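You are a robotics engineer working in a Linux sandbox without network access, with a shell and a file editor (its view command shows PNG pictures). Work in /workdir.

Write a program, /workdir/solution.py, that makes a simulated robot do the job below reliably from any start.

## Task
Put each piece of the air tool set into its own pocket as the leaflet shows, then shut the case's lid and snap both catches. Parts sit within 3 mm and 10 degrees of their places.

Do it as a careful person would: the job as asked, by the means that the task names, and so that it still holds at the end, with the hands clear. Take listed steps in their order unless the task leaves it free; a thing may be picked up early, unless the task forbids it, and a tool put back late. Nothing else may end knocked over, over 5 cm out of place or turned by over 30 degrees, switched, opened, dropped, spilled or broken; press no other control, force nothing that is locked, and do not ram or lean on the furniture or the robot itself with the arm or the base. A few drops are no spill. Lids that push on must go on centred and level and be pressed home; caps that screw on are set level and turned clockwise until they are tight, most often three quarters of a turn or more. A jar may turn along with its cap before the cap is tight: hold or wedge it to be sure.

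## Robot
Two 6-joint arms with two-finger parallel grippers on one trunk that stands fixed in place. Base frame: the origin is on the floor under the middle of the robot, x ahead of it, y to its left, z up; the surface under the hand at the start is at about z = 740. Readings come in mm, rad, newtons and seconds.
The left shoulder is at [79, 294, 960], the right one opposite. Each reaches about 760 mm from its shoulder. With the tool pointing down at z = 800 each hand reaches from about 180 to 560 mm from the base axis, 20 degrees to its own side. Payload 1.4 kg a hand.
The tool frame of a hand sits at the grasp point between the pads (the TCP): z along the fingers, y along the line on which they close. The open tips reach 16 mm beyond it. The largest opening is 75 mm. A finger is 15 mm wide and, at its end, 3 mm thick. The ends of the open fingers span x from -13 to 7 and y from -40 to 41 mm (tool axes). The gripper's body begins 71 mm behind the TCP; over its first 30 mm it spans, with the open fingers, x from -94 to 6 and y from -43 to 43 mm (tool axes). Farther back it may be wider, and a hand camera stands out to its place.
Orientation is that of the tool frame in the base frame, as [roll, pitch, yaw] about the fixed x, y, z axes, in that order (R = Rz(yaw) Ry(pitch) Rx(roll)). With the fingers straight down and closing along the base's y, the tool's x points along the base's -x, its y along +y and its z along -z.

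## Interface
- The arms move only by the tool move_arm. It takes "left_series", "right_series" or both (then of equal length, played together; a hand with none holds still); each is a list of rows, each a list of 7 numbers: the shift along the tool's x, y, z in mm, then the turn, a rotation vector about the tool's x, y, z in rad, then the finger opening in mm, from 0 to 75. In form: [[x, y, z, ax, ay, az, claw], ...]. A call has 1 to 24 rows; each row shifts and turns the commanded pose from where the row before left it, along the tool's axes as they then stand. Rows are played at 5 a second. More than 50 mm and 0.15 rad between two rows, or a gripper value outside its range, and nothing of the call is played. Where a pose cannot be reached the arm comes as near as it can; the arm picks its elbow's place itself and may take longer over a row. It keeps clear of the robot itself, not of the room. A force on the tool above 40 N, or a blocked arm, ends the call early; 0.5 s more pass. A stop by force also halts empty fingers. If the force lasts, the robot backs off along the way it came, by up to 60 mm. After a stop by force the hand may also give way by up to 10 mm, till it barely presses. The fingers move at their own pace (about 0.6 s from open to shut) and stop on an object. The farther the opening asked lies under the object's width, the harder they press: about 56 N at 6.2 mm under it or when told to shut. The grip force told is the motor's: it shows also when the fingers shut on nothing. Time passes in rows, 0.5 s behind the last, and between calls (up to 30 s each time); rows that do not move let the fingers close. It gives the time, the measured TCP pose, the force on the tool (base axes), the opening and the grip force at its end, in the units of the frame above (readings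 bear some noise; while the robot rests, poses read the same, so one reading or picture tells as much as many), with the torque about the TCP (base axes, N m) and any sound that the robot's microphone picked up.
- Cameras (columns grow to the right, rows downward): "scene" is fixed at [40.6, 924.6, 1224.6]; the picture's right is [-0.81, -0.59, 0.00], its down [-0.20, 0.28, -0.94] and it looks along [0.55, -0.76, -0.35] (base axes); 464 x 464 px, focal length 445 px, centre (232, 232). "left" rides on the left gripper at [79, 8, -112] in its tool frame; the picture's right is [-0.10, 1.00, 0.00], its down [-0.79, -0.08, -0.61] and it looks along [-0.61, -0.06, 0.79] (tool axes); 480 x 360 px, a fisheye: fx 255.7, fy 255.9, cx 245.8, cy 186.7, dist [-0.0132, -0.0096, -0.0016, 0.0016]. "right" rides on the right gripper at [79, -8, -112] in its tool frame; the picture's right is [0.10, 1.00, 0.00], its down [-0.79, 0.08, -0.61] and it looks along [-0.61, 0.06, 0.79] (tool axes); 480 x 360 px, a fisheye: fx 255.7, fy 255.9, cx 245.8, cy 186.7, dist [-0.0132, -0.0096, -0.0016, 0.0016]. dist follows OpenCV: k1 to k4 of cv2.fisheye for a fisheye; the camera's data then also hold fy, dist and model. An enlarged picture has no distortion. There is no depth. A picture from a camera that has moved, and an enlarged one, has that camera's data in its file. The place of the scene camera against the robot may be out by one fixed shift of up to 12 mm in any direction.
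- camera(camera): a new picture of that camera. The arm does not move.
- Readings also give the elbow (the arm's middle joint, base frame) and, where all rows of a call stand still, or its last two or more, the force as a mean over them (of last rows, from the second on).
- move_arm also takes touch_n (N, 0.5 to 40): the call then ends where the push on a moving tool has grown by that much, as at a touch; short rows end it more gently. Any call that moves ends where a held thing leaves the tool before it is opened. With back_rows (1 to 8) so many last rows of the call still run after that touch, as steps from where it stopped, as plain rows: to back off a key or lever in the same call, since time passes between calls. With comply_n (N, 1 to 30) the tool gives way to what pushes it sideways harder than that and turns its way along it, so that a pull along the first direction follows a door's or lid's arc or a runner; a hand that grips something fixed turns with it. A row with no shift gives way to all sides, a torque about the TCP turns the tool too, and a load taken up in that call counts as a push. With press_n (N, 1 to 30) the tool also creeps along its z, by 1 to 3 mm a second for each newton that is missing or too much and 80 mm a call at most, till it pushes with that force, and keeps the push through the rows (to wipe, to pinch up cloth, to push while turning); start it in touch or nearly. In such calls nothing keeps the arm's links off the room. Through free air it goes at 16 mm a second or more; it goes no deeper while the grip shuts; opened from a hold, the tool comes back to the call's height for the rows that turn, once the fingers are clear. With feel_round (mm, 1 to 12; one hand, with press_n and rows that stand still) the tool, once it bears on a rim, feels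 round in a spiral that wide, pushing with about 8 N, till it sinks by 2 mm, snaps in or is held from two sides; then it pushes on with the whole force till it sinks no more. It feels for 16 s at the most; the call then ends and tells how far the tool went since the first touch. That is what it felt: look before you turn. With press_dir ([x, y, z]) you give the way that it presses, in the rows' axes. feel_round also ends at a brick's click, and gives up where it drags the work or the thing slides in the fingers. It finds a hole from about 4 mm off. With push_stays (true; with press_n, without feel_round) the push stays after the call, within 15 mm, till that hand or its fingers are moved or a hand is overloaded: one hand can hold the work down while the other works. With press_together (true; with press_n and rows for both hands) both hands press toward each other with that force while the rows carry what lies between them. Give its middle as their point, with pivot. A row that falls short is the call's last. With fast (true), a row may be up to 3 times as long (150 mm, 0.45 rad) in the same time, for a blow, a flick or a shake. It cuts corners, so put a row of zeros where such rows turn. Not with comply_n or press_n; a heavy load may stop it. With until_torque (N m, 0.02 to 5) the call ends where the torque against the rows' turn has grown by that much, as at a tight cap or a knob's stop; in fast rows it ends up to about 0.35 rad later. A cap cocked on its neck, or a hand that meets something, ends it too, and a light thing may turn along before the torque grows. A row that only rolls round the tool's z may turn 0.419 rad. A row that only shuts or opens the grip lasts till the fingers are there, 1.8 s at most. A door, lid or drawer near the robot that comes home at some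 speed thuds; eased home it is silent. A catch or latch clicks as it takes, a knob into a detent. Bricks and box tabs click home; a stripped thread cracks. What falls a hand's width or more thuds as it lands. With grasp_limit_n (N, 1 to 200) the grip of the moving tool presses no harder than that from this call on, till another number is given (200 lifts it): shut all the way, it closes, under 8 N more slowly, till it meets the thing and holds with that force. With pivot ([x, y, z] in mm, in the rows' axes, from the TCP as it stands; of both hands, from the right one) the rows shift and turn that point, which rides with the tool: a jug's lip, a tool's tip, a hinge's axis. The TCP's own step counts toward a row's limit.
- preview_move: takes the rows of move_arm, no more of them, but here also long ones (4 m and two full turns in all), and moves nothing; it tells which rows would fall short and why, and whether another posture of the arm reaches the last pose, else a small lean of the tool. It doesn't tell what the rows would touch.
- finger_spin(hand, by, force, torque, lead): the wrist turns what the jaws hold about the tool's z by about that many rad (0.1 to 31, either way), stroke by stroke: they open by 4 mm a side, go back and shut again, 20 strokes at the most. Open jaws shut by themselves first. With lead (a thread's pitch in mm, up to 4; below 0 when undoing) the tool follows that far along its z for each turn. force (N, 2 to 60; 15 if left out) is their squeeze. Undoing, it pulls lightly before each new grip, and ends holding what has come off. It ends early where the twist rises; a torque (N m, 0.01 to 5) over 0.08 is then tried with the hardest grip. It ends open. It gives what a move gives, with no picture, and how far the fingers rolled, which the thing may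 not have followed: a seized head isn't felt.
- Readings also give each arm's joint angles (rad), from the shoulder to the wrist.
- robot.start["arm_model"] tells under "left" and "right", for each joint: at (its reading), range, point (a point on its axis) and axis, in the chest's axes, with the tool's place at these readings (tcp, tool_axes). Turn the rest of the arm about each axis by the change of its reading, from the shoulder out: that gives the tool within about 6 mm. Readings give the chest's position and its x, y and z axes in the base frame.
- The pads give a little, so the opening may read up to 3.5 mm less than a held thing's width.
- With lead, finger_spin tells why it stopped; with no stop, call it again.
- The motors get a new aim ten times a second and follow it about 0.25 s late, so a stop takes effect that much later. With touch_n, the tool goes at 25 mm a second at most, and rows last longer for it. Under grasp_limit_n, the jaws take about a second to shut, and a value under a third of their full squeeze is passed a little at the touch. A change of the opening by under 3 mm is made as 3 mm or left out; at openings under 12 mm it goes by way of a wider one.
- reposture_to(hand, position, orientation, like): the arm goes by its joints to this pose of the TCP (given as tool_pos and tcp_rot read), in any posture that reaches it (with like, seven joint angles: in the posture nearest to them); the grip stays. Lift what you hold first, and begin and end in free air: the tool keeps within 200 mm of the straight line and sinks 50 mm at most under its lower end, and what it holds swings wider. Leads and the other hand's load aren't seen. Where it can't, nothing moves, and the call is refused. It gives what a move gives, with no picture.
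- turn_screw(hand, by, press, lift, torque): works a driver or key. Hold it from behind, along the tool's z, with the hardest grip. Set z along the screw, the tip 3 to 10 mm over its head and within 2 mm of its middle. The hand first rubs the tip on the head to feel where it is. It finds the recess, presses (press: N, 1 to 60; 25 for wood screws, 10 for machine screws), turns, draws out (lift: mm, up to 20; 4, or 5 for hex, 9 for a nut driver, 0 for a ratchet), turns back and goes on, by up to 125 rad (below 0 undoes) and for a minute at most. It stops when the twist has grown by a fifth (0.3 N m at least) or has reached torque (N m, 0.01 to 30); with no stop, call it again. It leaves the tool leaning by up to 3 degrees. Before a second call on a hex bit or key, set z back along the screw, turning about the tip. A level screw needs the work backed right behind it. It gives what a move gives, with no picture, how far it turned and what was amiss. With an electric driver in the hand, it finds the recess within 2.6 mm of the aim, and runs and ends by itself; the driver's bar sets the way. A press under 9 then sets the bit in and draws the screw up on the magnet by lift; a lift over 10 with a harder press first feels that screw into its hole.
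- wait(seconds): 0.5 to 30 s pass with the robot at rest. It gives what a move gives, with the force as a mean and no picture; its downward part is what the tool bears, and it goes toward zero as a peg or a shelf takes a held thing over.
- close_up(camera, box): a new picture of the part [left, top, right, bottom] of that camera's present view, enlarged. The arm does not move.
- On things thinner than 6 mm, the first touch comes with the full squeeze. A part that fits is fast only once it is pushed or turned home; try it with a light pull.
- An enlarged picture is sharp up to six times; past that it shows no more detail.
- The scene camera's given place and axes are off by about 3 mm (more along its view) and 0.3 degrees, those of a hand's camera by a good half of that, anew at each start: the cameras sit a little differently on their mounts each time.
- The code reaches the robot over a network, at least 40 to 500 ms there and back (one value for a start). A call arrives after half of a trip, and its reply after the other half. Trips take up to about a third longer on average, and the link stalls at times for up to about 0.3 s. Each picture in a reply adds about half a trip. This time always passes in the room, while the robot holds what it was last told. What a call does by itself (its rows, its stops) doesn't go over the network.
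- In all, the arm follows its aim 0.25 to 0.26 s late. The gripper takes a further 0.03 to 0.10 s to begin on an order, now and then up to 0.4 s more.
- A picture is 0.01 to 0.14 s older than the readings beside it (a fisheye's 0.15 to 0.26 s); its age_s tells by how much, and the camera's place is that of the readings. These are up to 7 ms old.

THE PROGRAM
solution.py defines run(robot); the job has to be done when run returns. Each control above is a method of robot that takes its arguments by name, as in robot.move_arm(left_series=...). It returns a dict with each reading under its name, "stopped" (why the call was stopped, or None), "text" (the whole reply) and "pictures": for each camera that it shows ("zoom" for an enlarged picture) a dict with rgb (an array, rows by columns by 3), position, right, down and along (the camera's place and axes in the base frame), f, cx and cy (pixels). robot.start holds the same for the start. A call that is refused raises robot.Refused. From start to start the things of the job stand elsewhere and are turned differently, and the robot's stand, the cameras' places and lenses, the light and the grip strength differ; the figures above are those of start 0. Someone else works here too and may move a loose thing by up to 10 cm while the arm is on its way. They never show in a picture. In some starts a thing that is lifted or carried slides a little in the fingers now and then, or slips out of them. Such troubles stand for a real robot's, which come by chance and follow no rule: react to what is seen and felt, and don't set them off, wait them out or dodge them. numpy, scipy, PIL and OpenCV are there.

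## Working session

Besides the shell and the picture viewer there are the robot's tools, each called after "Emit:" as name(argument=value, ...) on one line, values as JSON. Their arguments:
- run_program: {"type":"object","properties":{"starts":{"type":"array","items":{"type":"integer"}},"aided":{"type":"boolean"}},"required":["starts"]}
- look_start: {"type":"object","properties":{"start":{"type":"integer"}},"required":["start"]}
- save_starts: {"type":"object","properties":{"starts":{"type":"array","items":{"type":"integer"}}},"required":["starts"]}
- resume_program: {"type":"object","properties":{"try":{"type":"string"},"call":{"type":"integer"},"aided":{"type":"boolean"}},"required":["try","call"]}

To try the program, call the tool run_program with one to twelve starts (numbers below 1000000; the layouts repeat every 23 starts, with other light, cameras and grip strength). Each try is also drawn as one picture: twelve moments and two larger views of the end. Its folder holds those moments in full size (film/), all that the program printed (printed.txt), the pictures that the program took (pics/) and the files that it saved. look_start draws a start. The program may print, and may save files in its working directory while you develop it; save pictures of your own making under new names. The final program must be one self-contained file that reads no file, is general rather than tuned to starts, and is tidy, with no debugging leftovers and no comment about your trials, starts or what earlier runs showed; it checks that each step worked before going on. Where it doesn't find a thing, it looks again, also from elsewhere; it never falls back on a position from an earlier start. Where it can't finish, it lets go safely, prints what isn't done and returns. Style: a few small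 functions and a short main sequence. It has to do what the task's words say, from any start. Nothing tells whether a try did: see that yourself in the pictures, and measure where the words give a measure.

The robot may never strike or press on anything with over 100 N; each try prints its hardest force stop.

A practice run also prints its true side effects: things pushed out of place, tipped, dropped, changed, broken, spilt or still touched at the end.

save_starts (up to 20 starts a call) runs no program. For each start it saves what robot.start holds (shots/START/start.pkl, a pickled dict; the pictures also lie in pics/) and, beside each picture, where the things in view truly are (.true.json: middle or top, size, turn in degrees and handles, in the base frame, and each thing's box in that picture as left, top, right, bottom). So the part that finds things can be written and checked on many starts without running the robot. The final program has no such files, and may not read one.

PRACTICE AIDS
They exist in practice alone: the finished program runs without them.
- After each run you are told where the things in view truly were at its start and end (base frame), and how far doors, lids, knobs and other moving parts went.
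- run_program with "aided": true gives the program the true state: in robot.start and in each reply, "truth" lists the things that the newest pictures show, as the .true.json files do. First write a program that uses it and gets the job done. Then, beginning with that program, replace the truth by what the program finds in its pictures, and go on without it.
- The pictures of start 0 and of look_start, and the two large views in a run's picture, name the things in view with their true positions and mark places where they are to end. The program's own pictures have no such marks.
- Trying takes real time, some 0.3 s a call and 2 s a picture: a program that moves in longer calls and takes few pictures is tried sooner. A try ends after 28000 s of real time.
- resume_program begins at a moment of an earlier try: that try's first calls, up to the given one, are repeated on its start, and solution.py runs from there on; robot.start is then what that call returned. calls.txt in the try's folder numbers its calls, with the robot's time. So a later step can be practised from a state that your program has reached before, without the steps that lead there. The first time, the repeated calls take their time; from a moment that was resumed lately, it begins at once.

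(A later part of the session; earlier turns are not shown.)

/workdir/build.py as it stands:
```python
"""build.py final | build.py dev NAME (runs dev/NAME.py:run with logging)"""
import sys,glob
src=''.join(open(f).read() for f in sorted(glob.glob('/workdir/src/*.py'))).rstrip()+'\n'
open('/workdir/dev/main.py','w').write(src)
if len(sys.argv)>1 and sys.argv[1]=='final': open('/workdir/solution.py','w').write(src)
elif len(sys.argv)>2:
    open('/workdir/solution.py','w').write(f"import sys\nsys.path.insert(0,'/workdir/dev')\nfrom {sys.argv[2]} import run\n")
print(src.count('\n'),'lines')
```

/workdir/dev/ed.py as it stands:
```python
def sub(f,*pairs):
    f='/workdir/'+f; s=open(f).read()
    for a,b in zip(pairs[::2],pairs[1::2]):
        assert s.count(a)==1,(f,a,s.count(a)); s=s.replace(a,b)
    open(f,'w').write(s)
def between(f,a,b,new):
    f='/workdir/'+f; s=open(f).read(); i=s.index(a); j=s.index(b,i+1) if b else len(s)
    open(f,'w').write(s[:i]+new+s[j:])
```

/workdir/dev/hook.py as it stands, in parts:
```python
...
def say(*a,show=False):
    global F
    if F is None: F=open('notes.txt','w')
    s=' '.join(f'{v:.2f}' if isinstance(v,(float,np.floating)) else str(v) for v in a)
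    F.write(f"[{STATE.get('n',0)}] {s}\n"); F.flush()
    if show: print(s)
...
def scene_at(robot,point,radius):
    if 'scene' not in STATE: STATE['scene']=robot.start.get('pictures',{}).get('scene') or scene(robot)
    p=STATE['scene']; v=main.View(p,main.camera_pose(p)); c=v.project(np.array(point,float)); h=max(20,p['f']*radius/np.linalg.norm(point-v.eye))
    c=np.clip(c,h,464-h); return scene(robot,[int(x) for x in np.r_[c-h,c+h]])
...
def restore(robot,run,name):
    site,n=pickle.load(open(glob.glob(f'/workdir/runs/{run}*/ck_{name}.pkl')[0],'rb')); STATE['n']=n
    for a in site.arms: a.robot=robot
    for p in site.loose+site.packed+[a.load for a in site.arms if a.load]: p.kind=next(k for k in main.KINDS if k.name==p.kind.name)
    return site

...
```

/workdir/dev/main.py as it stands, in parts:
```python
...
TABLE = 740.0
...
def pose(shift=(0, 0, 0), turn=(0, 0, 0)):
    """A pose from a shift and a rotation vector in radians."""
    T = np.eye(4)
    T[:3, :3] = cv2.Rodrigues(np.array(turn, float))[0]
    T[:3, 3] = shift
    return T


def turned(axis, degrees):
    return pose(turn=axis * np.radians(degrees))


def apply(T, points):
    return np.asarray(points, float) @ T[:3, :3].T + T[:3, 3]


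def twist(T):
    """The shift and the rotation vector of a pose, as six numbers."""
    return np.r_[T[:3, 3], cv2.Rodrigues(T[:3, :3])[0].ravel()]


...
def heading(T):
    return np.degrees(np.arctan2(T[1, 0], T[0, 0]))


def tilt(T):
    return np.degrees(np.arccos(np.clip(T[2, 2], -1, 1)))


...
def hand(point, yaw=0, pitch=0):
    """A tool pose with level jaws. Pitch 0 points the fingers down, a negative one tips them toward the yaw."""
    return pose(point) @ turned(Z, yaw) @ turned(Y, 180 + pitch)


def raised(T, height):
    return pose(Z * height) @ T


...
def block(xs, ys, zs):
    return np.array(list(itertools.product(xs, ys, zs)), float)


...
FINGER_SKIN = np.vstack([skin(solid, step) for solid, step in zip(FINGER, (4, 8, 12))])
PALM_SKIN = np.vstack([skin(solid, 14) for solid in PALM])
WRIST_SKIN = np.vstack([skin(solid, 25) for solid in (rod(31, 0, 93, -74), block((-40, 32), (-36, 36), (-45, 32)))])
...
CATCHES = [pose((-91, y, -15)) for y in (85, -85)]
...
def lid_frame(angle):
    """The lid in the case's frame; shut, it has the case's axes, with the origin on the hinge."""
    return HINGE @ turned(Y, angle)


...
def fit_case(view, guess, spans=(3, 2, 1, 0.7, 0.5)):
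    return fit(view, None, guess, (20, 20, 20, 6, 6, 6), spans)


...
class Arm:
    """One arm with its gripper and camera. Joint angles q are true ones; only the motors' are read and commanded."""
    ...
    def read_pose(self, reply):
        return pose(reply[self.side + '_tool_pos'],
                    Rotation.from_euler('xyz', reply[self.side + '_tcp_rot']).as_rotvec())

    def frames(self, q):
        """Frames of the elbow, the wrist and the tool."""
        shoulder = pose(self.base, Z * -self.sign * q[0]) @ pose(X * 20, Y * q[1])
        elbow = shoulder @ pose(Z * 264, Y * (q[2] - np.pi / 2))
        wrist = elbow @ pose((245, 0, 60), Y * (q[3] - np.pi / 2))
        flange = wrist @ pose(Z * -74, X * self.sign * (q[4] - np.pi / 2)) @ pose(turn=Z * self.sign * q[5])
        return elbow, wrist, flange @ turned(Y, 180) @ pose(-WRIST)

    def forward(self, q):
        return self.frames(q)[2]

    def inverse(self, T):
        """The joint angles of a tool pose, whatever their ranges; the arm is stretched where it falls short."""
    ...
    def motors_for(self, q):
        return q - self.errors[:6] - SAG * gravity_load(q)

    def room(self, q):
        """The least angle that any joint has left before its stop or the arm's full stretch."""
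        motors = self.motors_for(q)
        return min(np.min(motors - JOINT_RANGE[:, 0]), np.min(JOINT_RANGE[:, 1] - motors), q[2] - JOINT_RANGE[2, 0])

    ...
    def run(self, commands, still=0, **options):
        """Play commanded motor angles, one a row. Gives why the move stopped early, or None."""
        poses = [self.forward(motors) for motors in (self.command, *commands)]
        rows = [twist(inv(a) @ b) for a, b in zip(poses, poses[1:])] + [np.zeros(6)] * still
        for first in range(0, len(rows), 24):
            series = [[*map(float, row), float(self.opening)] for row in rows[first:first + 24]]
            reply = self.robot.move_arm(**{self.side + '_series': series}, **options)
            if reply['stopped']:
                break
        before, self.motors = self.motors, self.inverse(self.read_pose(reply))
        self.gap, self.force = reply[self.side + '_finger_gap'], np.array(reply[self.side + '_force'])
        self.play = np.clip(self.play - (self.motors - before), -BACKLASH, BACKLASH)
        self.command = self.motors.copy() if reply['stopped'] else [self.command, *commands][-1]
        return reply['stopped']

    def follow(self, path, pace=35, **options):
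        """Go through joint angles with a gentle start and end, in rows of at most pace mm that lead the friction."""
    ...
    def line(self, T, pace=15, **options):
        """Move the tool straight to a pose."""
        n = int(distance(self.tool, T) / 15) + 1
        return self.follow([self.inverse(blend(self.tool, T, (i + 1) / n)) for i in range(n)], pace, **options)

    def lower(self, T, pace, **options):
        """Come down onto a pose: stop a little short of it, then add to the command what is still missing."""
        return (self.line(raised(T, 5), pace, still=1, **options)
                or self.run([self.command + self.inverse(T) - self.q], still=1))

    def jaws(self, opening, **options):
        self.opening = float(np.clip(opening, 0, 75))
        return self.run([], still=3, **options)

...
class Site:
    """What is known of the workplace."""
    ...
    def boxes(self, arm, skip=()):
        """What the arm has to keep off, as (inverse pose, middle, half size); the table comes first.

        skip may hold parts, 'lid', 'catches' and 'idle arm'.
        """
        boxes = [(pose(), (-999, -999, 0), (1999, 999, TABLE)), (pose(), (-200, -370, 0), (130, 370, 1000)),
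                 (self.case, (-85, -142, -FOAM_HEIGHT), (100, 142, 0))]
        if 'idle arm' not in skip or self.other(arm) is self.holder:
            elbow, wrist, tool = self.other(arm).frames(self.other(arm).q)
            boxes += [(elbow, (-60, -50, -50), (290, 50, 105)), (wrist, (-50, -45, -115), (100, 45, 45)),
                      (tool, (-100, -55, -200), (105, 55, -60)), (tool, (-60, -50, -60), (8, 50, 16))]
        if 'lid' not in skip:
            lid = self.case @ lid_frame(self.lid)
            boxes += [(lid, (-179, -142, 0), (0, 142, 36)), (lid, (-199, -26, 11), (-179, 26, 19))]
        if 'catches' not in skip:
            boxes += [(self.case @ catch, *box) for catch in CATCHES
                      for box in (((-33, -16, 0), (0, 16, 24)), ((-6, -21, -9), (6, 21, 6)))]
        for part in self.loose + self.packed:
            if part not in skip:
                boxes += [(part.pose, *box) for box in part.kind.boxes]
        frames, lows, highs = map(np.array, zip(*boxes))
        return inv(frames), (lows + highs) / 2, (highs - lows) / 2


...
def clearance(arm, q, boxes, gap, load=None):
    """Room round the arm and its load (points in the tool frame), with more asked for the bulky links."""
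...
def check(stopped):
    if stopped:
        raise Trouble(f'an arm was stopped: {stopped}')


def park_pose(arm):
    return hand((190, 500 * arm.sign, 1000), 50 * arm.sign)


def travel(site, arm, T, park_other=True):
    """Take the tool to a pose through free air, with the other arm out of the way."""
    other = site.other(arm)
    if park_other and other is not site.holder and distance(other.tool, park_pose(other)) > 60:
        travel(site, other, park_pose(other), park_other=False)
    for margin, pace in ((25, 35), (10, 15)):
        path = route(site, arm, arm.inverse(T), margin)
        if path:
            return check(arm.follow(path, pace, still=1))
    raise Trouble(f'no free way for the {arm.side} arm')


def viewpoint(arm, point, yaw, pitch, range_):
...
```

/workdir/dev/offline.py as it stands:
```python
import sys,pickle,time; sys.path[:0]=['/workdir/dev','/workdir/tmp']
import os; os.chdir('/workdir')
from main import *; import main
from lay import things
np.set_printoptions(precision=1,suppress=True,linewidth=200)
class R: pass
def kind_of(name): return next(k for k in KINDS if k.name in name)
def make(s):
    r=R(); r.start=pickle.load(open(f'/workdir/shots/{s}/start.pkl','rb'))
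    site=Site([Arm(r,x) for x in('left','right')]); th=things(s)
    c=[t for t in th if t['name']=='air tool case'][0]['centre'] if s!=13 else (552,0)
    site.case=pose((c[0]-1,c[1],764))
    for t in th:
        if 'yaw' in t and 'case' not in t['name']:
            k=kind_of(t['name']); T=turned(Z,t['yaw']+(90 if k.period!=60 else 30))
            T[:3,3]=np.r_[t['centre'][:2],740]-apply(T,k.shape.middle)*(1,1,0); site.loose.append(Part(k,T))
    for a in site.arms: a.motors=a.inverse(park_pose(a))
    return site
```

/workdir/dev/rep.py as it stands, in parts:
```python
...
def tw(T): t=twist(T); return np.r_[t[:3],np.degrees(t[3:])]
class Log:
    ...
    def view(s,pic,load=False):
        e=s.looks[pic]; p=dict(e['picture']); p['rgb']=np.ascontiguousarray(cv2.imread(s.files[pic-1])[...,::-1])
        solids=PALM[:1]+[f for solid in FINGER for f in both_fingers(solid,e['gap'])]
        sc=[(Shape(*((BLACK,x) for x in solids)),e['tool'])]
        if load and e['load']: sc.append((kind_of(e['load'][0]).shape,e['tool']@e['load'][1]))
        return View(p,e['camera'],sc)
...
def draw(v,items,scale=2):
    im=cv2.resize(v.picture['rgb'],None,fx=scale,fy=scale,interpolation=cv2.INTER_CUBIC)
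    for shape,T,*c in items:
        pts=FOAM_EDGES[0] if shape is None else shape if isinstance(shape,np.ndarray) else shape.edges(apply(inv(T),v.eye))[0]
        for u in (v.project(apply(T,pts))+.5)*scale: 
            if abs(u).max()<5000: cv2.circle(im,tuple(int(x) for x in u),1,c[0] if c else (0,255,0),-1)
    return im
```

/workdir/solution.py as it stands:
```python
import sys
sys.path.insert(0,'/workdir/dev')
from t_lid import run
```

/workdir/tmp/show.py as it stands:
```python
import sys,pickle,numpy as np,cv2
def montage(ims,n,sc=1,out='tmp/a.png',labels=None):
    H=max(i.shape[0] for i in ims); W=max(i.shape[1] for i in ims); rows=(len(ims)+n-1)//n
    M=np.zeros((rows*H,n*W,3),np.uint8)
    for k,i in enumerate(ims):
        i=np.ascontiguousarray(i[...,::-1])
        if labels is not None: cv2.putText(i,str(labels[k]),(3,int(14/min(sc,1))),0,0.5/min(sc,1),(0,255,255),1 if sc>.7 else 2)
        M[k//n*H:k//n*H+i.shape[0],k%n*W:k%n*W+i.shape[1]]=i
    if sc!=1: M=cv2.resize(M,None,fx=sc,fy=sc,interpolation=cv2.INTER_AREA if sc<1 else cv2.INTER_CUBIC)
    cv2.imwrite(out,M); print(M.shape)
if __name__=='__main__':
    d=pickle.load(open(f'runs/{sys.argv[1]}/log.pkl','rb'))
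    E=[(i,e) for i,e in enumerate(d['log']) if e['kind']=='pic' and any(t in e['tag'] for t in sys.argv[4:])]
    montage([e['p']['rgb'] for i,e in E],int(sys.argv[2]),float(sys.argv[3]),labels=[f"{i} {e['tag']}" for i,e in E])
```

View /workdir/tmp/a.png

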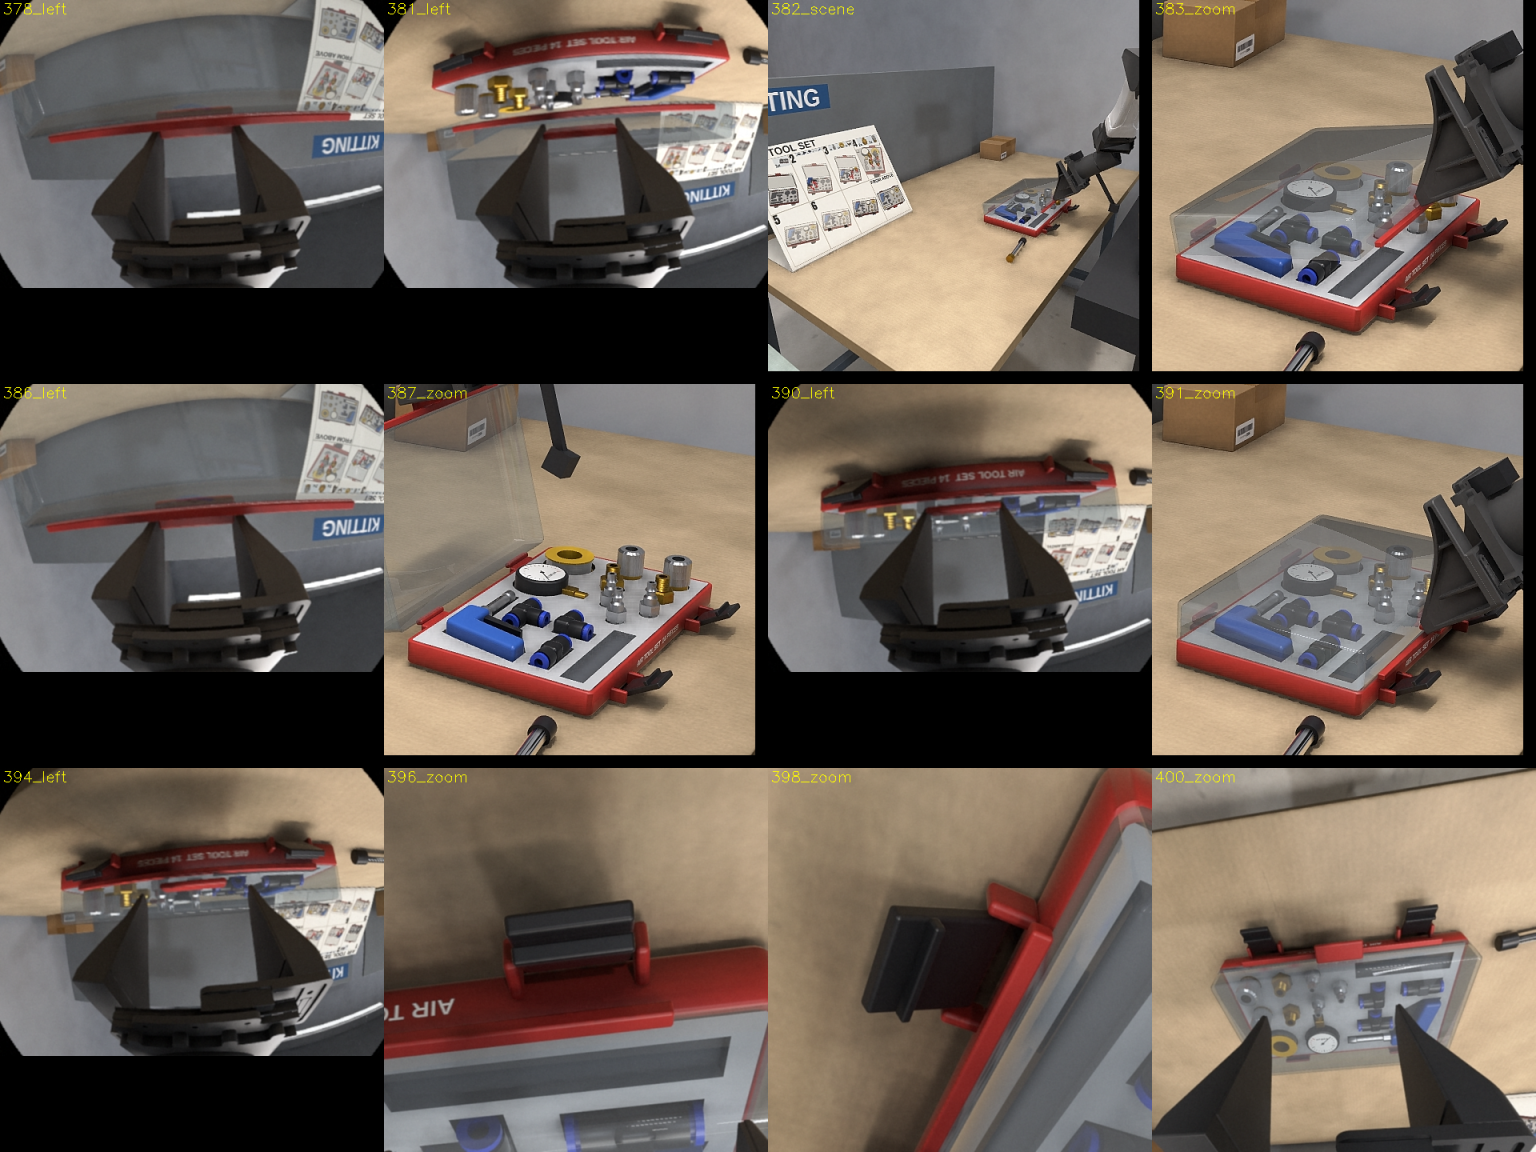

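```bash
cd /workdir; cat > tmp/c5.py <<'E'
from rep import *
L=Log('019'); site,n=pickle.load(open(L.dir+'/ck_shut.pkl','rb')); ims=[]
def wire(xs,ys,zs):
    c=block(xs,ys,zs); return np.vstack([np.linspace(a,b,int(norm(a-b)/1.5)+2) for a,b in itertools.combinations(c,2) if (a!=b).sum()==1])
for pic in (9,10,11,12):
    v=L.view(pic); C,m=fit_case(v,site.case,(5,3,2,1,.7,.5)); print(m,tw(inv(site.case)@C))
    if m<.5: C=site.case
    it=[(None,C,(0,0,255)),(wire((-199,-179),(-25,25),(11,19)),C@lid_frame(0)),(wire((-179,0),(-142,142),(0,36)),C@lid_frame(0),(255,255,0))]
    it+=[(wire((-3,3),(-15,15),(0,33)),C@c@turned(Y,-60),(0,255,255)) for c in CATCHES]
    ims.append(draw(v,it,2.5)[:1000] )
montage(ims,2,.65)
E
./py tmp/c5.py
```

```text
0.20666127 [-1.8  0.8  2.2 -0.   0.   0.3]
0.72258353 [-1.7 -0.1  0.9 -0.   0.2 -0. ]
0.6439032 [ 3.  -6.1 -6.8  0.5 -0.4  0.4]
0.5140528 [ 0.  -1.9 -0.1 -0.3  0.1 -0.3]
(1300, 1560, 3)
```

View /workdir/tmp/a.png

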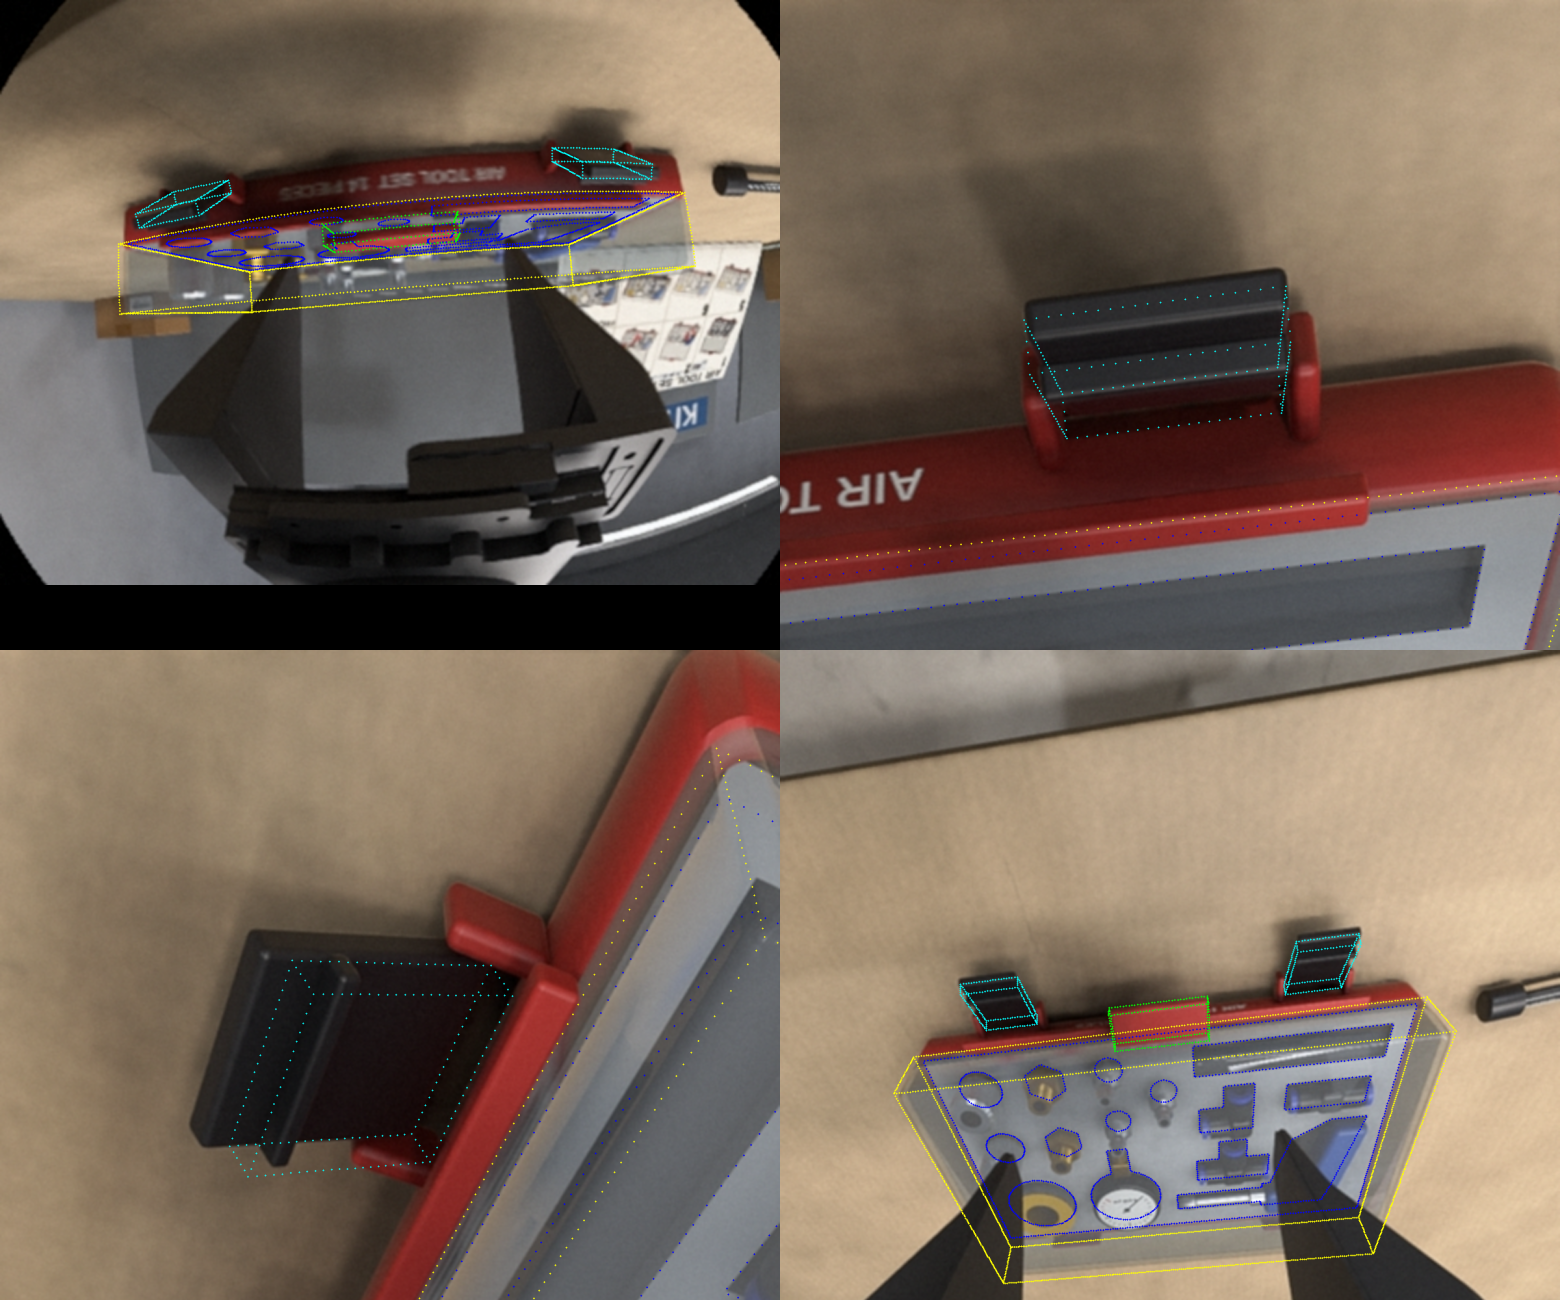

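```bash
cd /workdir; cat > dev/t_catch.py <<'E'
from hook import *
from main import *
@wrap
def run(robot):
    site=restore(robot,'019','shut'); arm=site.arms[0]
    at=lambda x,y,z: hand(apply(site.case,(x,y,z)),heading(site.case),-50)@pose((6.5,0,-16))
    arm.jaws(10); travel(site,arm,at(-145,85,-2))
    for x in range(-125,-40,6):
        arm.line(at(x,85,0),3,still=2) if x==-125 else arm.run([arm.command+arm.inverse(at(x,85,0))-arm.inverse(at(x-6,85,0))],still=2)
        p=apply(inv(site.case)@arm.tool,(-6.5,0,16)); r=STATE['last']
        say(x,p,arm.force,[l for l in r['text'].split('\n') if 'sound' in l],show=True)
        if x in(-107,-89,-71,-53,-41): scene_at(robot,apply(site.case,(-100,85,0)),60); say([(t['name'][:12],t['centre'],t.get('angle')) for t in STATE['truth'] if 'case' in t['name']],show=True)
        if p[0]>-86: break
    arm.line(at(-140,85,0)); scene_at(robot,apply(site.case,(-100,85,0)),60)
    say(r.keys(),[t for t in STATE['truth'] if 'catch' in t['name']][0])
E
python3 build.py dev t_catch
```

```text
1271 lines
```

Emit:
resume_program(try="019_start0", call=354, aided=true)

```text
start 0: the program ran to its end; ended at 643 s after 3 calls; force stops 0; side effects: none; picture: runs/020_start0/film.png
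truly, at the start (base frame, mm): blow gun middle [572.0, 222.0, 751.0], turned -126.0 degrees; dial gauge middle [402.0, -404.0, 752.0], turned -106.0 degrees; thread tape roll middle [334.0, -261.0, 749.0], turned 45.0 degrees; tire chuck middle [381.0, 187.0, 749.0], turned -83.0 degrees; quick coupler middle [438.0, -474.0, 762.0], turned -139.0 degrees; hex reducer middle [502.0, -338.0, 755.0], turned -112.0 degrees; quick coupler middle [422.0, -235.0, 762.0], turned 79.0 degrees; hex reducer middle [388.0, -562.0, 755.0], turned -29.0 degrees; steel nipple middle [533.0, -224.0, 760.0], turned 174.0 degrees; steel nipple middle [477.0, -286.0, 760.0], turned 15.0 degrees; steel nipple middle [352.0, -470.0, 760.0], turned -169.0 degrees; tee connector middle [309.0, 181.0, 748.0], turned -68.0 degrees; elbow connector middle [483.0, 343.0, 748.0], turned 121.0 degrees; straight connector middle [313.0, 79.0, 748.0], turned 123.0 degrees; left case catch middle [346.0, 35.0, 757.0], turned to 60.0 degrees (shut 0.0, open 60.0); air tool case middle [452.0, -50.0, 752.0], turned -90.0 degrees
truly, at the end (base frame, mm): blow gun middle [484.0, 13.0, 766.0], turned -90.0 degrees; dial gauge middle [489.0, -87.0, 766.0], turned -90.0 degrees; thread tape roll middle [501.0, -151.0, 767.0], turned 149.0 degrees; tire chuck middle [381.0, 187.0, 749.0], turned -83.0 degrees; quick coupler middle [442.0, -162.0, 770.0], turned -119.0 degrees; hex reducer middle [444.0, -122.0, 772.0], turned -91.0 degrees; quick coupler middle [396.0, -162.0, 770.0], turned 80.0 degrees; hex reducer middle [396.0, -123.0, 772.0], turned 30.0 degrees; steel nipple middle [429.0, -83.0, 774.0], turned -149.0 degrees; steel nipple middle [411.0, -53.0, 774.0], turned 91.0 degrees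; steel nipple middle [392.0, -84.0, 774.0], turned -90.0 degrees; tee connector middle [473.0, -9.0, 767.0], turned -90.0 degrees; elbow connector middle [431.0, -14.0, 767.0], turned -90.0 degrees; straight connector middle [425.0, 48.0, 768.0], turned 90.0 degrees; left case catch middle [346.0, 35.0, 757.0], turned to 60.0 degrees (shut 0.0, open 60.0); right case catch middle [346.0, -135.0, 757.0], turned to 60.0 degrees (shut 0.0, open 60.0)
truly, parts that move: left case catch turns from 0 (shut) to 60 (open) degrees: 60 at the start, 60 to 60 on the way, 60 at the end; right case catch turns from 0 (shut) to 60 (open) degrees: 60 at the start, 60 to 60 on the way, 60 at the end; clear case lid turns from 0 (shut) to 108 (open) degrees: 108 at the start, -0 to 108 on the way, -0 at the end
,0))],still=2)
    ~~~~~~~~^^^^^^^^^^^^^^^^^^^^^^
  File "/workdir/dev/main.py", line 703, in line
    return self.follow([self.inverse(blend(self.tool, T, (i + 1) / n)) for i in range(n)], pace, **options)
           ~~~~~~~~~~~^^^^^^^^^^^^^^^^^^^^^^^^^^^^^^^^^^^^^^^^^^^^^^^^^^^^^^^^^^^^^^^^^^^^^^^^^^^^^^^^^^^^^
  File "/workdir/dev/main.py", line 698, in follow
    return self.run(commands, **options)
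           ~~~~~~~~^^^^^^^^^^^^^^^^^^^^^
  File "/workdir/dev/main.py", line 677, in run
    reply = self.robot.move_arm(**{self.side + '_series': series}, **options)
  File "/workdir/dev/hook.py", line 18, in g
    r=f(**kw); STATE['n']+=1
           ~~~~~~~~~~~~^^
Refused: row 1 steps farther than a row can; nothing moved

real 2.08 cpu 1.14 calls 356 pics 0
```

```bash
cd /workdir; cat runs/020_start0/notes.txt | head -3 | cut -c1-400; cat > tmp/c6.py <<'E'
from rep import *
L=Log('020'); site,n=pickle.load(open(glob.glob('runs/019*/ck_shut.pkl')[0],'rb')); arm=site.arms[0]
at=lambda x,y,z: hand(apply(site.case,(x,y,z)),heading(site.case),-50)@pose((6.5,0,-16))
np.set_printoptions(precision=2)
q=arm.inverse(at(-145,85,-2)); print(q,arm.room(q),arm.motors_for(q))
r=L.log[-1]['r']; print(arm.inverse(arm.read_pose(r)),r['left_tool_pos'],arm.forward(arm.motors_for(q))[:3,3],r['left_force'])
E
./py tmp/c6.py
```

```text
[356]    reply: None ["left hand out of reach, approached as far as the arm can: row 6 (row 6: the arm would meet the robot's body; short by 7.0 mm and 0.017 rad)"]
[356] Traceback (most recent call last):
  File "/workdir/dev/hook.py", line 45, in run
[ 1.12  0.47  2.41 -0.2   2.34  0.96] 0.5506399816015617 [ 1.16  0.47  2.4  -0.25  2.38  0.91]
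[1.06 0.58 1.94 0.19 2.15 0.87] [321.4, -41.0, 792.3] [286.44  20.01 776.6 ] [2.1, -4.5, -2.4]
```

View /workdir/runs/020_start0/film.png

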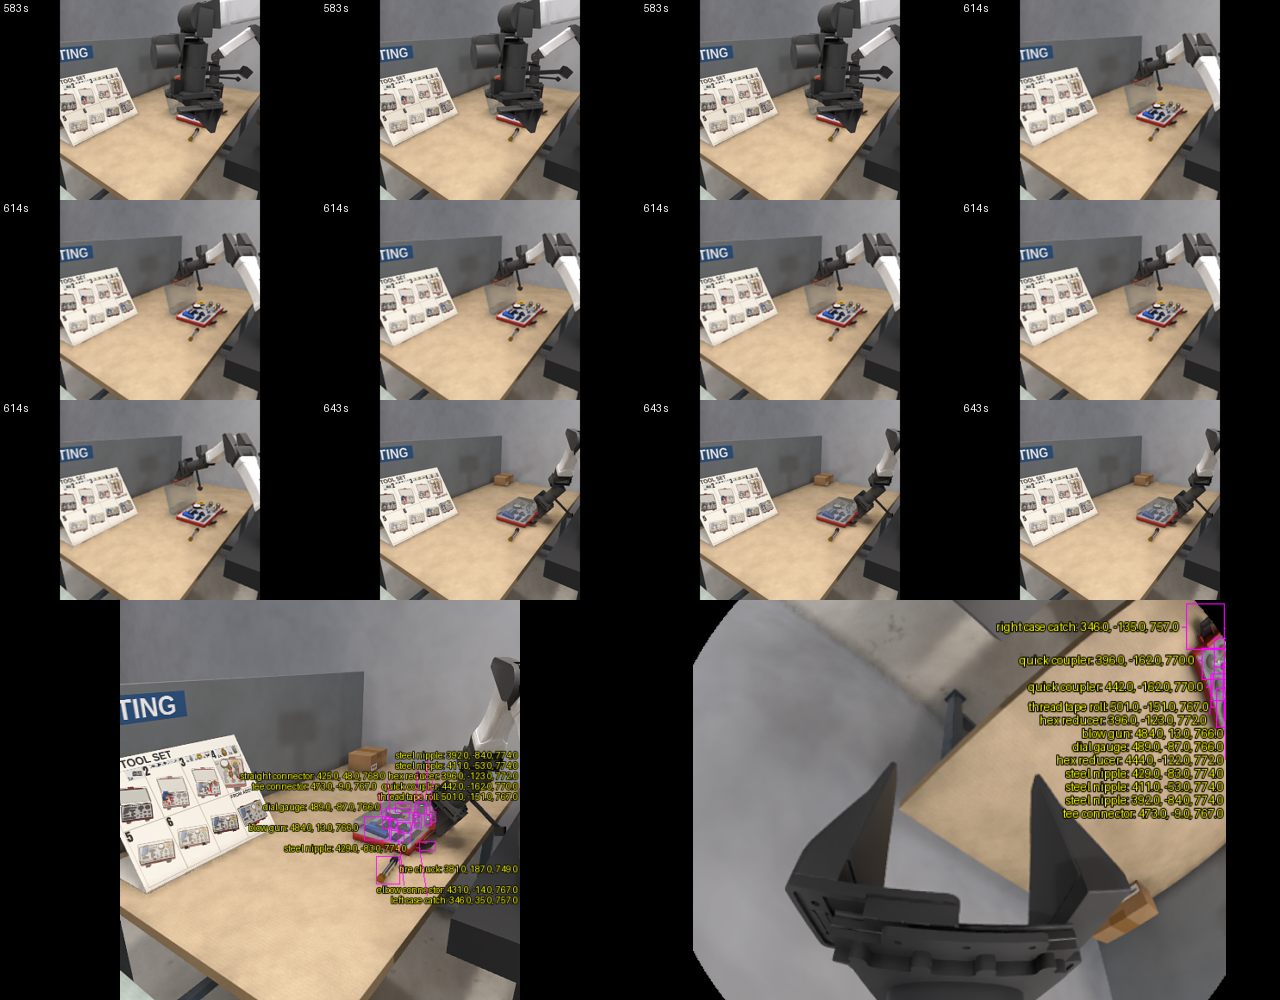

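```bash
cd /workdir; cat > dev/t_probe.py <<'E'
from hook import *
from main import *
import re
@wrap
def run(robot):
    arms=[Arm(robot,s) for s in('left','right')]; out=[]; first=True
    site=Site(arms); site.case=pose((552,0,764)); 
    for arm in arms: arm.follow([arm.inverse(park_pose(arm))],still=1)
    arm=arms[0]; arm.follow([arm.inverse(hand((400,200,950),0,0))],still=1)
    C=arm.forward(arm.command)
    for z in (780,860,960,1060):
      for y in (-60,40,150,300,450):
        for yaw,pitch in ((0,0),(0,-50),(0,-25),(-90,0)):
            Ts=[C,hand((420,y,z+20),yaw,pitch)]+[hand((400-i*12,y,z),yaw,pitch) for i in range(22)]
            rows=[[*map(float,twist(inv(a)@b)),75.] for a,b in zip(Ts,Ts[1:])]
            try: r=robot.preview_move(left_series=rows)
            except robot.Refused as e: say(e); continue
            out.append((z,y,yaw,pitch,Ts[1:],r['text']))
            if first: say(r,show=True); first=False
    pickle.dump(out,open('probe.pkl','wb'))
E
python3 build.py dev t_probe; ./py - <<'E'
from rep import *
L=Log('020'); site,n=pickle.load(open(glob.glob('runs/019*/ck_shut.pkl')[0],'rb')); arm=site.arms[0]
T=arm.forward(arm.command)
for r in L.log[-1]['kw']['left_series']: T=T@pose(r[:3],r[3:6]); print(T[:3,3],round(tilt(T)),end='; ')
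E
```

```text
1271 lines
[321.9 -74.8 928.1] 164; [324.2 -76.9 907.5] 160; [324.8 -75.8 876.3] 155; [321.9 -69.  847.3] 149; [315.8 -56.  822.2] 143; [307.2 -36.7 801.9] 137; [296.6 -11.2 787.3] 132; [289.    8.4 781.2] 128; [285.1  19.1 779.2] 126; [285.1  19.1 779.2] 126; 
```

Emit:
run_program(starts=[0])

```text
start 0: the program ran to its end; ended at 17 s after 83 calls; force stops 0; side effects: none; picture: runs/021_start0/film.png
truly, at the start (base frame, mm): blow gun middle [572.0, 222.0, 751.0], turned -126.0 degrees; dial gauge middle [402.0, -404.0, 752.0], turned -106.0 degrees; thread tape roll middle [334.0, -261.0, 749.0], turned 45.0 degrees; tire chuck middle [381.0, 187.0, 749.0], turned -83.0 degrees; quick coupler middle [438.0, -474.0, 762.0], turned -139.0 degrees; hex reducer middle [502.0, -338.0, 755.0], turned -112.0 degrees; quick coupler middle [422.0, -235.0, 762.0], turned 79.0 degrees; hex reducer middle [388.0, -562.0, 755.0], turned -29.0 degrees; steel nipple middle [533.0, -224.0, 760.0], turned 174.0 degrees; steel nipple middle [477.0, -286.0, 760.0], turned 15.0 degrees; steel nipple middle [352.0, -470.0, 760.0], turned -169.0 degrees; tee connector middle [309.0, 181.0, 748.0], turned -68.0 degrees; elbow connector middle [483.0, 343.0, 748.0], turned 121.0 degrees; straight connector middle [313.0, 79.0, 748.0], turned 123.0 degrees; left case catch middle [346.0, 35.0, 757.0], turned to 60.0 degrees (shut 0.0, open 60.0); air tool case middle [452.0, -50.0, 752.0], turned -90.0 degrees
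truly, at the end (base frame, mm): blow gun middle [572.0, 222.0, 751.0], turned -126.0 degrees; dial gauge middle [402.0, -404.0, 752.0], turned -106.0 degrees; thread tape roll middle [334.0, -261.0, 749.0], turned 45.0 degrees; tire chuck middle [381.0, 187.0, 749.0], turned -83.0 degrees; quick coupler middle [438.0, -474.0, 762.0], turned -139.0 degrees; hex reducer middle [502.0, -338.0, 755.0], turned -112.0 degrees; quick coupler middle [422.0, -235.0, 762.0], turned 79.0 degrees; hex reducer middle [388.0, -562.0, 755.0], turned -29.0 degrees; steel nipple middle [533.0, -224.0, 760.0], turned 174.0 degrees; steel nipple middle [477.0, -286.0, 760.0], turned 15.0 degrees; steel nipple middle [352.0, -470.0, 760.0], turned -169.0 degrees; tee connector middle [309.0, 181.0, 748.0], turned -68.0 degrees; elbow connector middle [483.0, 343.0, 748.0], turned 121.0 degrees; straight connector middle [313.0, 79.0, 748.0], turned 123.0 degrees; left case catch middle [346.0, 35.0, 757.0], turned to 60.0 degrees (shut 0.0, open 60.0); air tool case middle [452.0, -50.0, 752.0], turned -90.0 degrees
truly, parts that move: left case catch turns from 0 (shut) to 60 (open) degrees: 60 at the start, 60 to 60 on the way, 60 at the end; right case catch turns from 0 (shut) to 60 (open) degrees: 60 at the start, 60 to 60 on the way, 60 at the end
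{'stopped': None, 'text': "left hand would fall short: row 1, 22, 23 (row 1: the arm can't take that pose from this posture; short by 17.0 mm and 0.0 rad; no clear posture reaches the last pose from here)", 'left hand would fall short': "row 1, 22, 23 (row 1: the arm can't take that pose from this posture; short by 17.0 mm and 0.0 rad; no clear posture reaches the last pose from here)", 'pictures': {}}
real 11.49 cpu 2.13 calls 83 pics 0
```

```bash
cd /workdir; cat > tmp/c7.py <<'E'
from offline import *
import re
arm=make(0).arms[0]
for z,y,yaw,pitch,Ts,text in pickle.load(open('runs/021_start0/probe.pkl','rb')):
    m=re.search(r'row ([\d, ]+)\((.*)',text)
    if not m: print(z,y,yaw,pitch,'ok',end=' | '); continue
    rows=[int(x) for x in m[1].replace(',',' ').split()]; tail=[r for r in rows if all(k in rows for k in range(r,24))]
    if not tail: print(z,y,yaw,pitch,'ok*',end=' | '); continue
    T=Ts[tail[0]-1]; q=arm.inverse(T); e,w,t=arm.frames(q)
    P=np.vstack([apply(t,PALM_SKIN),apply(w,WRIST_SKIN),apply(t,FINGER_SKIN)]); i=P[:,0].argmin()
    print('\n',z,y,yaw,pitch,'x',round(T[0,3]),'room %.2f'%arm.room(q),'back',P[i].round(),'wrist',w[:3,3].round(),'body' in m[2],end=' | ')
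E
./py tmp/c7.py
```

```text
 780 -60 0 0 x 160 room 0.74 back [ 59. -81. 903.] wrist [ 204.  -60. 1020.] False | 
 780 -60 0 -50 x 316 room 0.65 back [151.   0. 999.] wrist [204. -31. 987.] True | 
 780 -60 0 -25 x 304 room 0.94 back [160. -81. 848.] wrist [ 265.  -45. 1021.] True | 
 780 -60 -90 0 x 220 room 0.62 back [172. -80. 975.] wrist [ 220. -104. 1020.] False | 
 780 40 0 0 x 160 room 0.73 back [ 59.  19. 903.] wrist [ 204.   40. 1020.] True | 
 780 40 0 -50 x 316 room 0.56 back [140.  98. 990.] wrist [197.  73. 984.] True | 
 780 40 0 -25 x 304 room 0.82 back [160.  19. 848.] wrist [ 260.   56. 1020.] True | 
 780 40 -90 0 x 220 room 0.84 back [170.  15. 975.] wrist [ 220.   -4. 1020.] True | 
 780 150 0 0 x 160 room 0.35 back [ 59. 129. 903.] wrist [ 204.  150. 1020.] True | 
 780 150 0 -50 x 316 room 0.16 back [120. 193. 975.] wrist [182. 183. 977.] True | 
 780 150 0 -25 x 304 room 0.46 back [160. 129. 848.] wrist [ 252.  165. 1018.] True | 
 780 150 -90 0 x 220 room 0.53 back [ 167.  114. 1052.] wrist [ 220.  106. 1020.] True | 
 780 300 0 0 x 196 room 0.24 back [ 95. 279. 903.] wrist [ 240.  300. 1020.] True | 
 780 300 0 -50 x 316 room -0.12 back [110. 264. 958.] wrist [160. 300. 968.] True | 
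 780 300 0 -25 x 304 room 0.25 back [160. 279. 848.] wrist [ 242.  300. 1016.] True | 
 780 300 -90 0 x 220 room 0.19 back [172. 232. 975.] wrist [ 220.  256. 1020.] True | 
 780 450 0 0 x 160 room 0.35 back [ 59. 429. 903.] wrist [ 204.  450. 1020.] True | 
 780 450 0 -50 x 220 room 0.02 back [  57.  390. 1001.] wrist [110. 422. 988.] True | 
 780 450 0 -25 x 196 room 0.19 back [ 52. 429. 848.] wrist [ 155.  434. 1021.] True | 
 780 450 -90 0 x 244 room -0.11 back [191. 417. 975.] wrist [ 244.  406. 1020.] False | 
 860 -60 0 0 x 160 room 0.48 back [ 59. -81. 983.] wrist [ 204.  -60. 1100.] False | 
 860 -60 0 -50 x 160 room 0.41 back [  1. -81. 861.] wrist [  61.  -60. 1075.] True | 
 860 -60 0 -25 x 160 room 0.61 back [ 16. -81. 928.] wrist [ 128.  -54. 1103.] True | 
 860 -60 -90 0 x 196 room 0.39 back [ 149.  -78. 1132.] wrist [ 196. -104. 1100.] False | 
 860 40 0 0 x 160 room 0.61 back [ 59.  19. 983.] wrist [ 204.   40. 1100.] True | 
 860 40 0 -50 x 160 room 0.41 back [  1.  19. 861.] wrist [  61.   40. 1075.] True | 
 860 40 0 -25 x 160 room 0.70 back [ 16.  19. 928.] wrist [ 127.   49. 1103.] True | 
 860 40 -90 0 x 196 room 0.57 back [ 147.   18. 1055.] wrist [ 196.   -4. 1100.] True | 
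 860 150 0 0 x 160 room 0.51 back [ 59. 129. 983.] wrist [ 204.  150. 1100.] True | 
 860 150 0 -50 x 160 room 0.25 back [  1. 129. 861.] wrist [  61.  151. 1075.] True | 
 860 150 0 -25 x 160 room 0.34 back [ 16. 129. 928.] wrist [ 124.  163. 1102.] True | 
 860 150 -90 0 x 196 room 0.62 back [ 144.  118. 1055.] wrist [ 196.  106. 1100.] True | 
 860 300 0 0 x 220 room 0.50 back [119. 279. 983.] wrist [ 264.  300. 1100.] True | 
 860 300 0 -50 x 256 room -0.08 back [  50.  264. 1038.] wrist [ 100.  300. 1048.] True | 
 860 300 0 -25 x 256 room 0.28 back [112. 279. 928.] wrist [ 194.  300. 1096.] True | 
 860 300 -90 0 x 196 room 0.31 back [ 147.  234. 1055.] wrist [ 196.  256. 1100.] True | 
 860 450 0 0 x 160 room 0.51 back [ 59. 429. 983.] wrist [ 204.  450. 1100.] True | 
 860 450 0 -50 x 160 room 0.25 back [  1. 429. 861.] wrist [  61.  449. 1075.] True | 
 860 450 0 -25 x 160 room 0.34 back [ 16. 429. 928.] wrist [ 124.  437. 1102.] True | 
 860 450 -90 0 x 244 room -0.11 back [ 191.  417. 1055.] wrist [ 244.  406. 1100.] False | 960 -60 0 0 ok* | 960 -60 0 -50 ok | 960 -60 0 -25 ok | 960 -60 -90 0 ok* | 960 40 0 0 ok* | 960 40 0 -50 ok | 960 40 0 -25 ok | 960 40 -90 0 ok* | 960 150 0 0 ok | 960 150 0 -50 ok | 960 150 0 -25 ok | 960 150 -90 0 ok | 960 300 0 0 ok | 
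 960 300 0 -50 x 280 room 0.34 back [  74.  264. 1138.] wrist [ 124.  300. 1148.] True | 
 960 300 0 -25 x 220 room 0.42 back [  76.  279. 1028.] wrist [ 158.  300. 1196.] True | 
 960 300 -90 0 x 160 room -0.00 back [ 109.  239. 1155.] wrist [ 160.  256. 1200.] True | 960 450 0 0 ok | 960 450 0 -50 ok | 960 450 0 -25 ok | 
 960 450 -90 0 x 244 room -0.11 back [ 191.  417. 1155.] wrist [ 244.  406. 1200.] False | 
 1060 -60 0 0 x 420 room -0.49 back [ 247.  -17. 1136.] wrist [ 392.    4. 1254.] False | 
 1060 -60 0 -50 x 160 room -0.16 back [   1.  -81. 1061.] wrist [  61.  -60. 1275.] False | 
 1060 -60 0 -25 x 420 room -0.25 back [ 247.  -48. 1113.] wrist [ 345.  -11. 1284.] False | 
 1060 -60 -90 0 x 420 room -0.49 back [ 302.  -26. 1209.] wrist [ 356.  -32. 1254.] False | 
 1060 40 0 0 x 420 room -0.54 back [ 274.   48. 1161.] wrist [ 419.   69. 1278.] False | 
 1060 40 0 -50 x 148 room -0.13 back [ -11.   19. 1061.] wrist [  49.   36. 1275.] False | 
 1060 40 0 -25 x 148 room -0.10 back [   4.   19. 1128.] wrist [ 116.   47. 1303.] False | 
 1060 40 -90 0 x 420 room -0.55 back [ 330.   25. 1237.] wrist [ 383.   27. 1282.] False | 
 1060 150 0 0 x 420 room -0.60 back [ 297.  137. 1183.] wrist [ 443.  158. 1300.] False | 
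 1060 150 0 -50 x 160 room -0.18 back [   1.  129. 1061.] wrist [  61.  151. 1275.] False | 
 1060 150 0 -25 x 148 room -0.12 back [   4.  129. 1128.] wrist [ 113.  161. 1302.] False | 
 1060 150 -90 0 x 420 room -0.63 back [ 359.   98. 1266.] wrist [ 411.  111. 1311.] False | 
 1060 300 0 0 x 420 room -0.63 back [ 311.  279. 1196.] wrist [ 456.  300. 1313.] False | 1060 300 0 -50 ok | 
 1060 300 0 -25 x 148 room -0.10 back [   4.  279. 1128.] wrist [  86.  300. 1296.] False | 
 1060 300 -90 0 x 420 room -0.41 back [ 376.  225. 1275.] wrist [ 420.  256. 1320.] False | 
 1060 450 0 0 x 420 room -0.60 back [ 297.  421. 1183.] wrist [ 443.  442. 1300.] False | 
 1060 450 0 -50 x 160 room -0.18 back [   1.  429. 1061.] wrist [  61.  449. 1275.] False | 
 1060 450 0 -25 x 148 room -0.12 back [   4.  429. 1128.] wrist [ 113.  439. 1302.] False | 
 1060 450 -90 0 x 420 room -0.47 back [ 371.  429. 1275.] wrist [ 420.  406. 1320.] False | 
```

```bash
cd /workdir; grep -h "reply" runs/01[5-9]*/notes.txt | cut -c1-200 | head; ./py - <<'E'
from ed import *
sub('src/d_arm.py',"""            if reply['stopped']:
                break
""","""            stopped = reply['stopped'] or ('out of reach' in reply['text'] and 'a pose is out of reach')
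            if stopped:
                break
""","self.motors.copy() if reply['stopped'] else","self.motors.copy() if stopped else","        return reply['stopped']\n","        return stopped\n")
sub('src/e_plan.py',"""        boxes = [(pose(), (-999, -999, 0), (1999, 999, TABLE)), (pose(), (-200, -370, 0), (130, 370, 1000)),
""","""        near = arm.inverse(hand((320, 100 * arm.sign, 790), 0, -35))
        body = arm.forward(near) @ inv(arm.forward(arm.motors_for(near)))    # the robot guards it by its readings
        boxes = [(pose(), (-999, -999, 0), (1999, 999, TABLE)),
                 (body, (-200, -370, 0), (125, 370, 1000)), (body, (-200, -400, 0), (166, 400, 850)),
""","""            return check(arm.follow(path, pace, still=1))
""","""            check(arm.follow(path, pace, still=1))
            arm.command = arm.command + 0.25 * (arm.q - path[-1])       # the command is never read, only inferred
            return
""")
E
cat > dev/t_catch.py <<'E'
from hook import *
from main import *
@wrap
def run(robot):
    site=restore(robot,'019','shut'); arm=site.arms[0]
    at=lambda x,y,z: site.case@pose((x,y,z))@turned(Y,-40)@hand((0,0,0),-90)@pose((1,0,-16))
    arm.jaws(0); T=at(-130,85,-6); say(arm.inverse(T),arm.room(arm.inverse(T)),clearance(arm,arm.inverse(T),site.boxes(arm),0),show=True)
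    travel(site,arm,raised(T,40)); arm.lower(T,5); scene_at(robot,apply(site.case,(-100,85,0)),60)
    X0=[(-130,-6),(-120,-4),(-112,2),(-106,8),(-100,12)]+[(x,12) for x in range(-94,-50,6)]
    for i,(x,z) in enumerate(X0[1:]):
        arm.run([arm.command+arm.inverse(at(x,85,z))-arm.inverse(at(X0[i][0],85,X0[i][1]))],still=2)
        p=apply(inv(site.case)@arm.tool,(-1,0,16)); r=STATE['last']
        say(x,p,arm.force,[l for l in r['text'].split('\n') if 'sound' in l],show=True)
        if i%2: scene_at(robot,apply(site.case,(-100,85,0)),60); say([(t['name'][:12],t['centre'],t.get('turned_to')) for t in STATE['truth'] if 'left case' in t['name']],show=True)
        if p[0]>-86: break
    arm.line(at(-125,85,25)); scene_at(robot,apply(site.case,(-100,85,0)),60)
    say(r.keys(),[t for t in STATE['truth'] if 'catch' in t['name']][0])
E
python3 build.py dev t_catch
```

```text
[81]    reply: None ['the left tool went since the first touch: [0.5, 0.4, -0.6]']
[88]    reply: None ['the left tool went since the first touch: [0.4, 0.4, -0.7]']
[95]    reply: None ['the left tool went since the first touch: [2.8, 0.3, -4.2]']
[102]    reply: None ['the left tool went since the first touch: [1.0, -1.1, -3.3]']
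[108]    reply: None ['the left tool went since the first touch: [0.5, 0.8, -0.3]']
[127]    reply: None ['the right tool went since the first touch: [-0.1, 1.0, -1.6]']
[134]    reply: None ['the right tool went since the first touch: [-0.2, 0.3, -0.4]']
[141]    reply: None ['the right tool went since the first touch: [0.1, 0.6, -0.3]']
[148]    reply: None ['the right tool went since the first touch: [0.1, 0.5, -0.5]']
[154]    reply: None ['the right tool went since the first touch: [0.6, 0.8, -0.5]']
1277 lines
```

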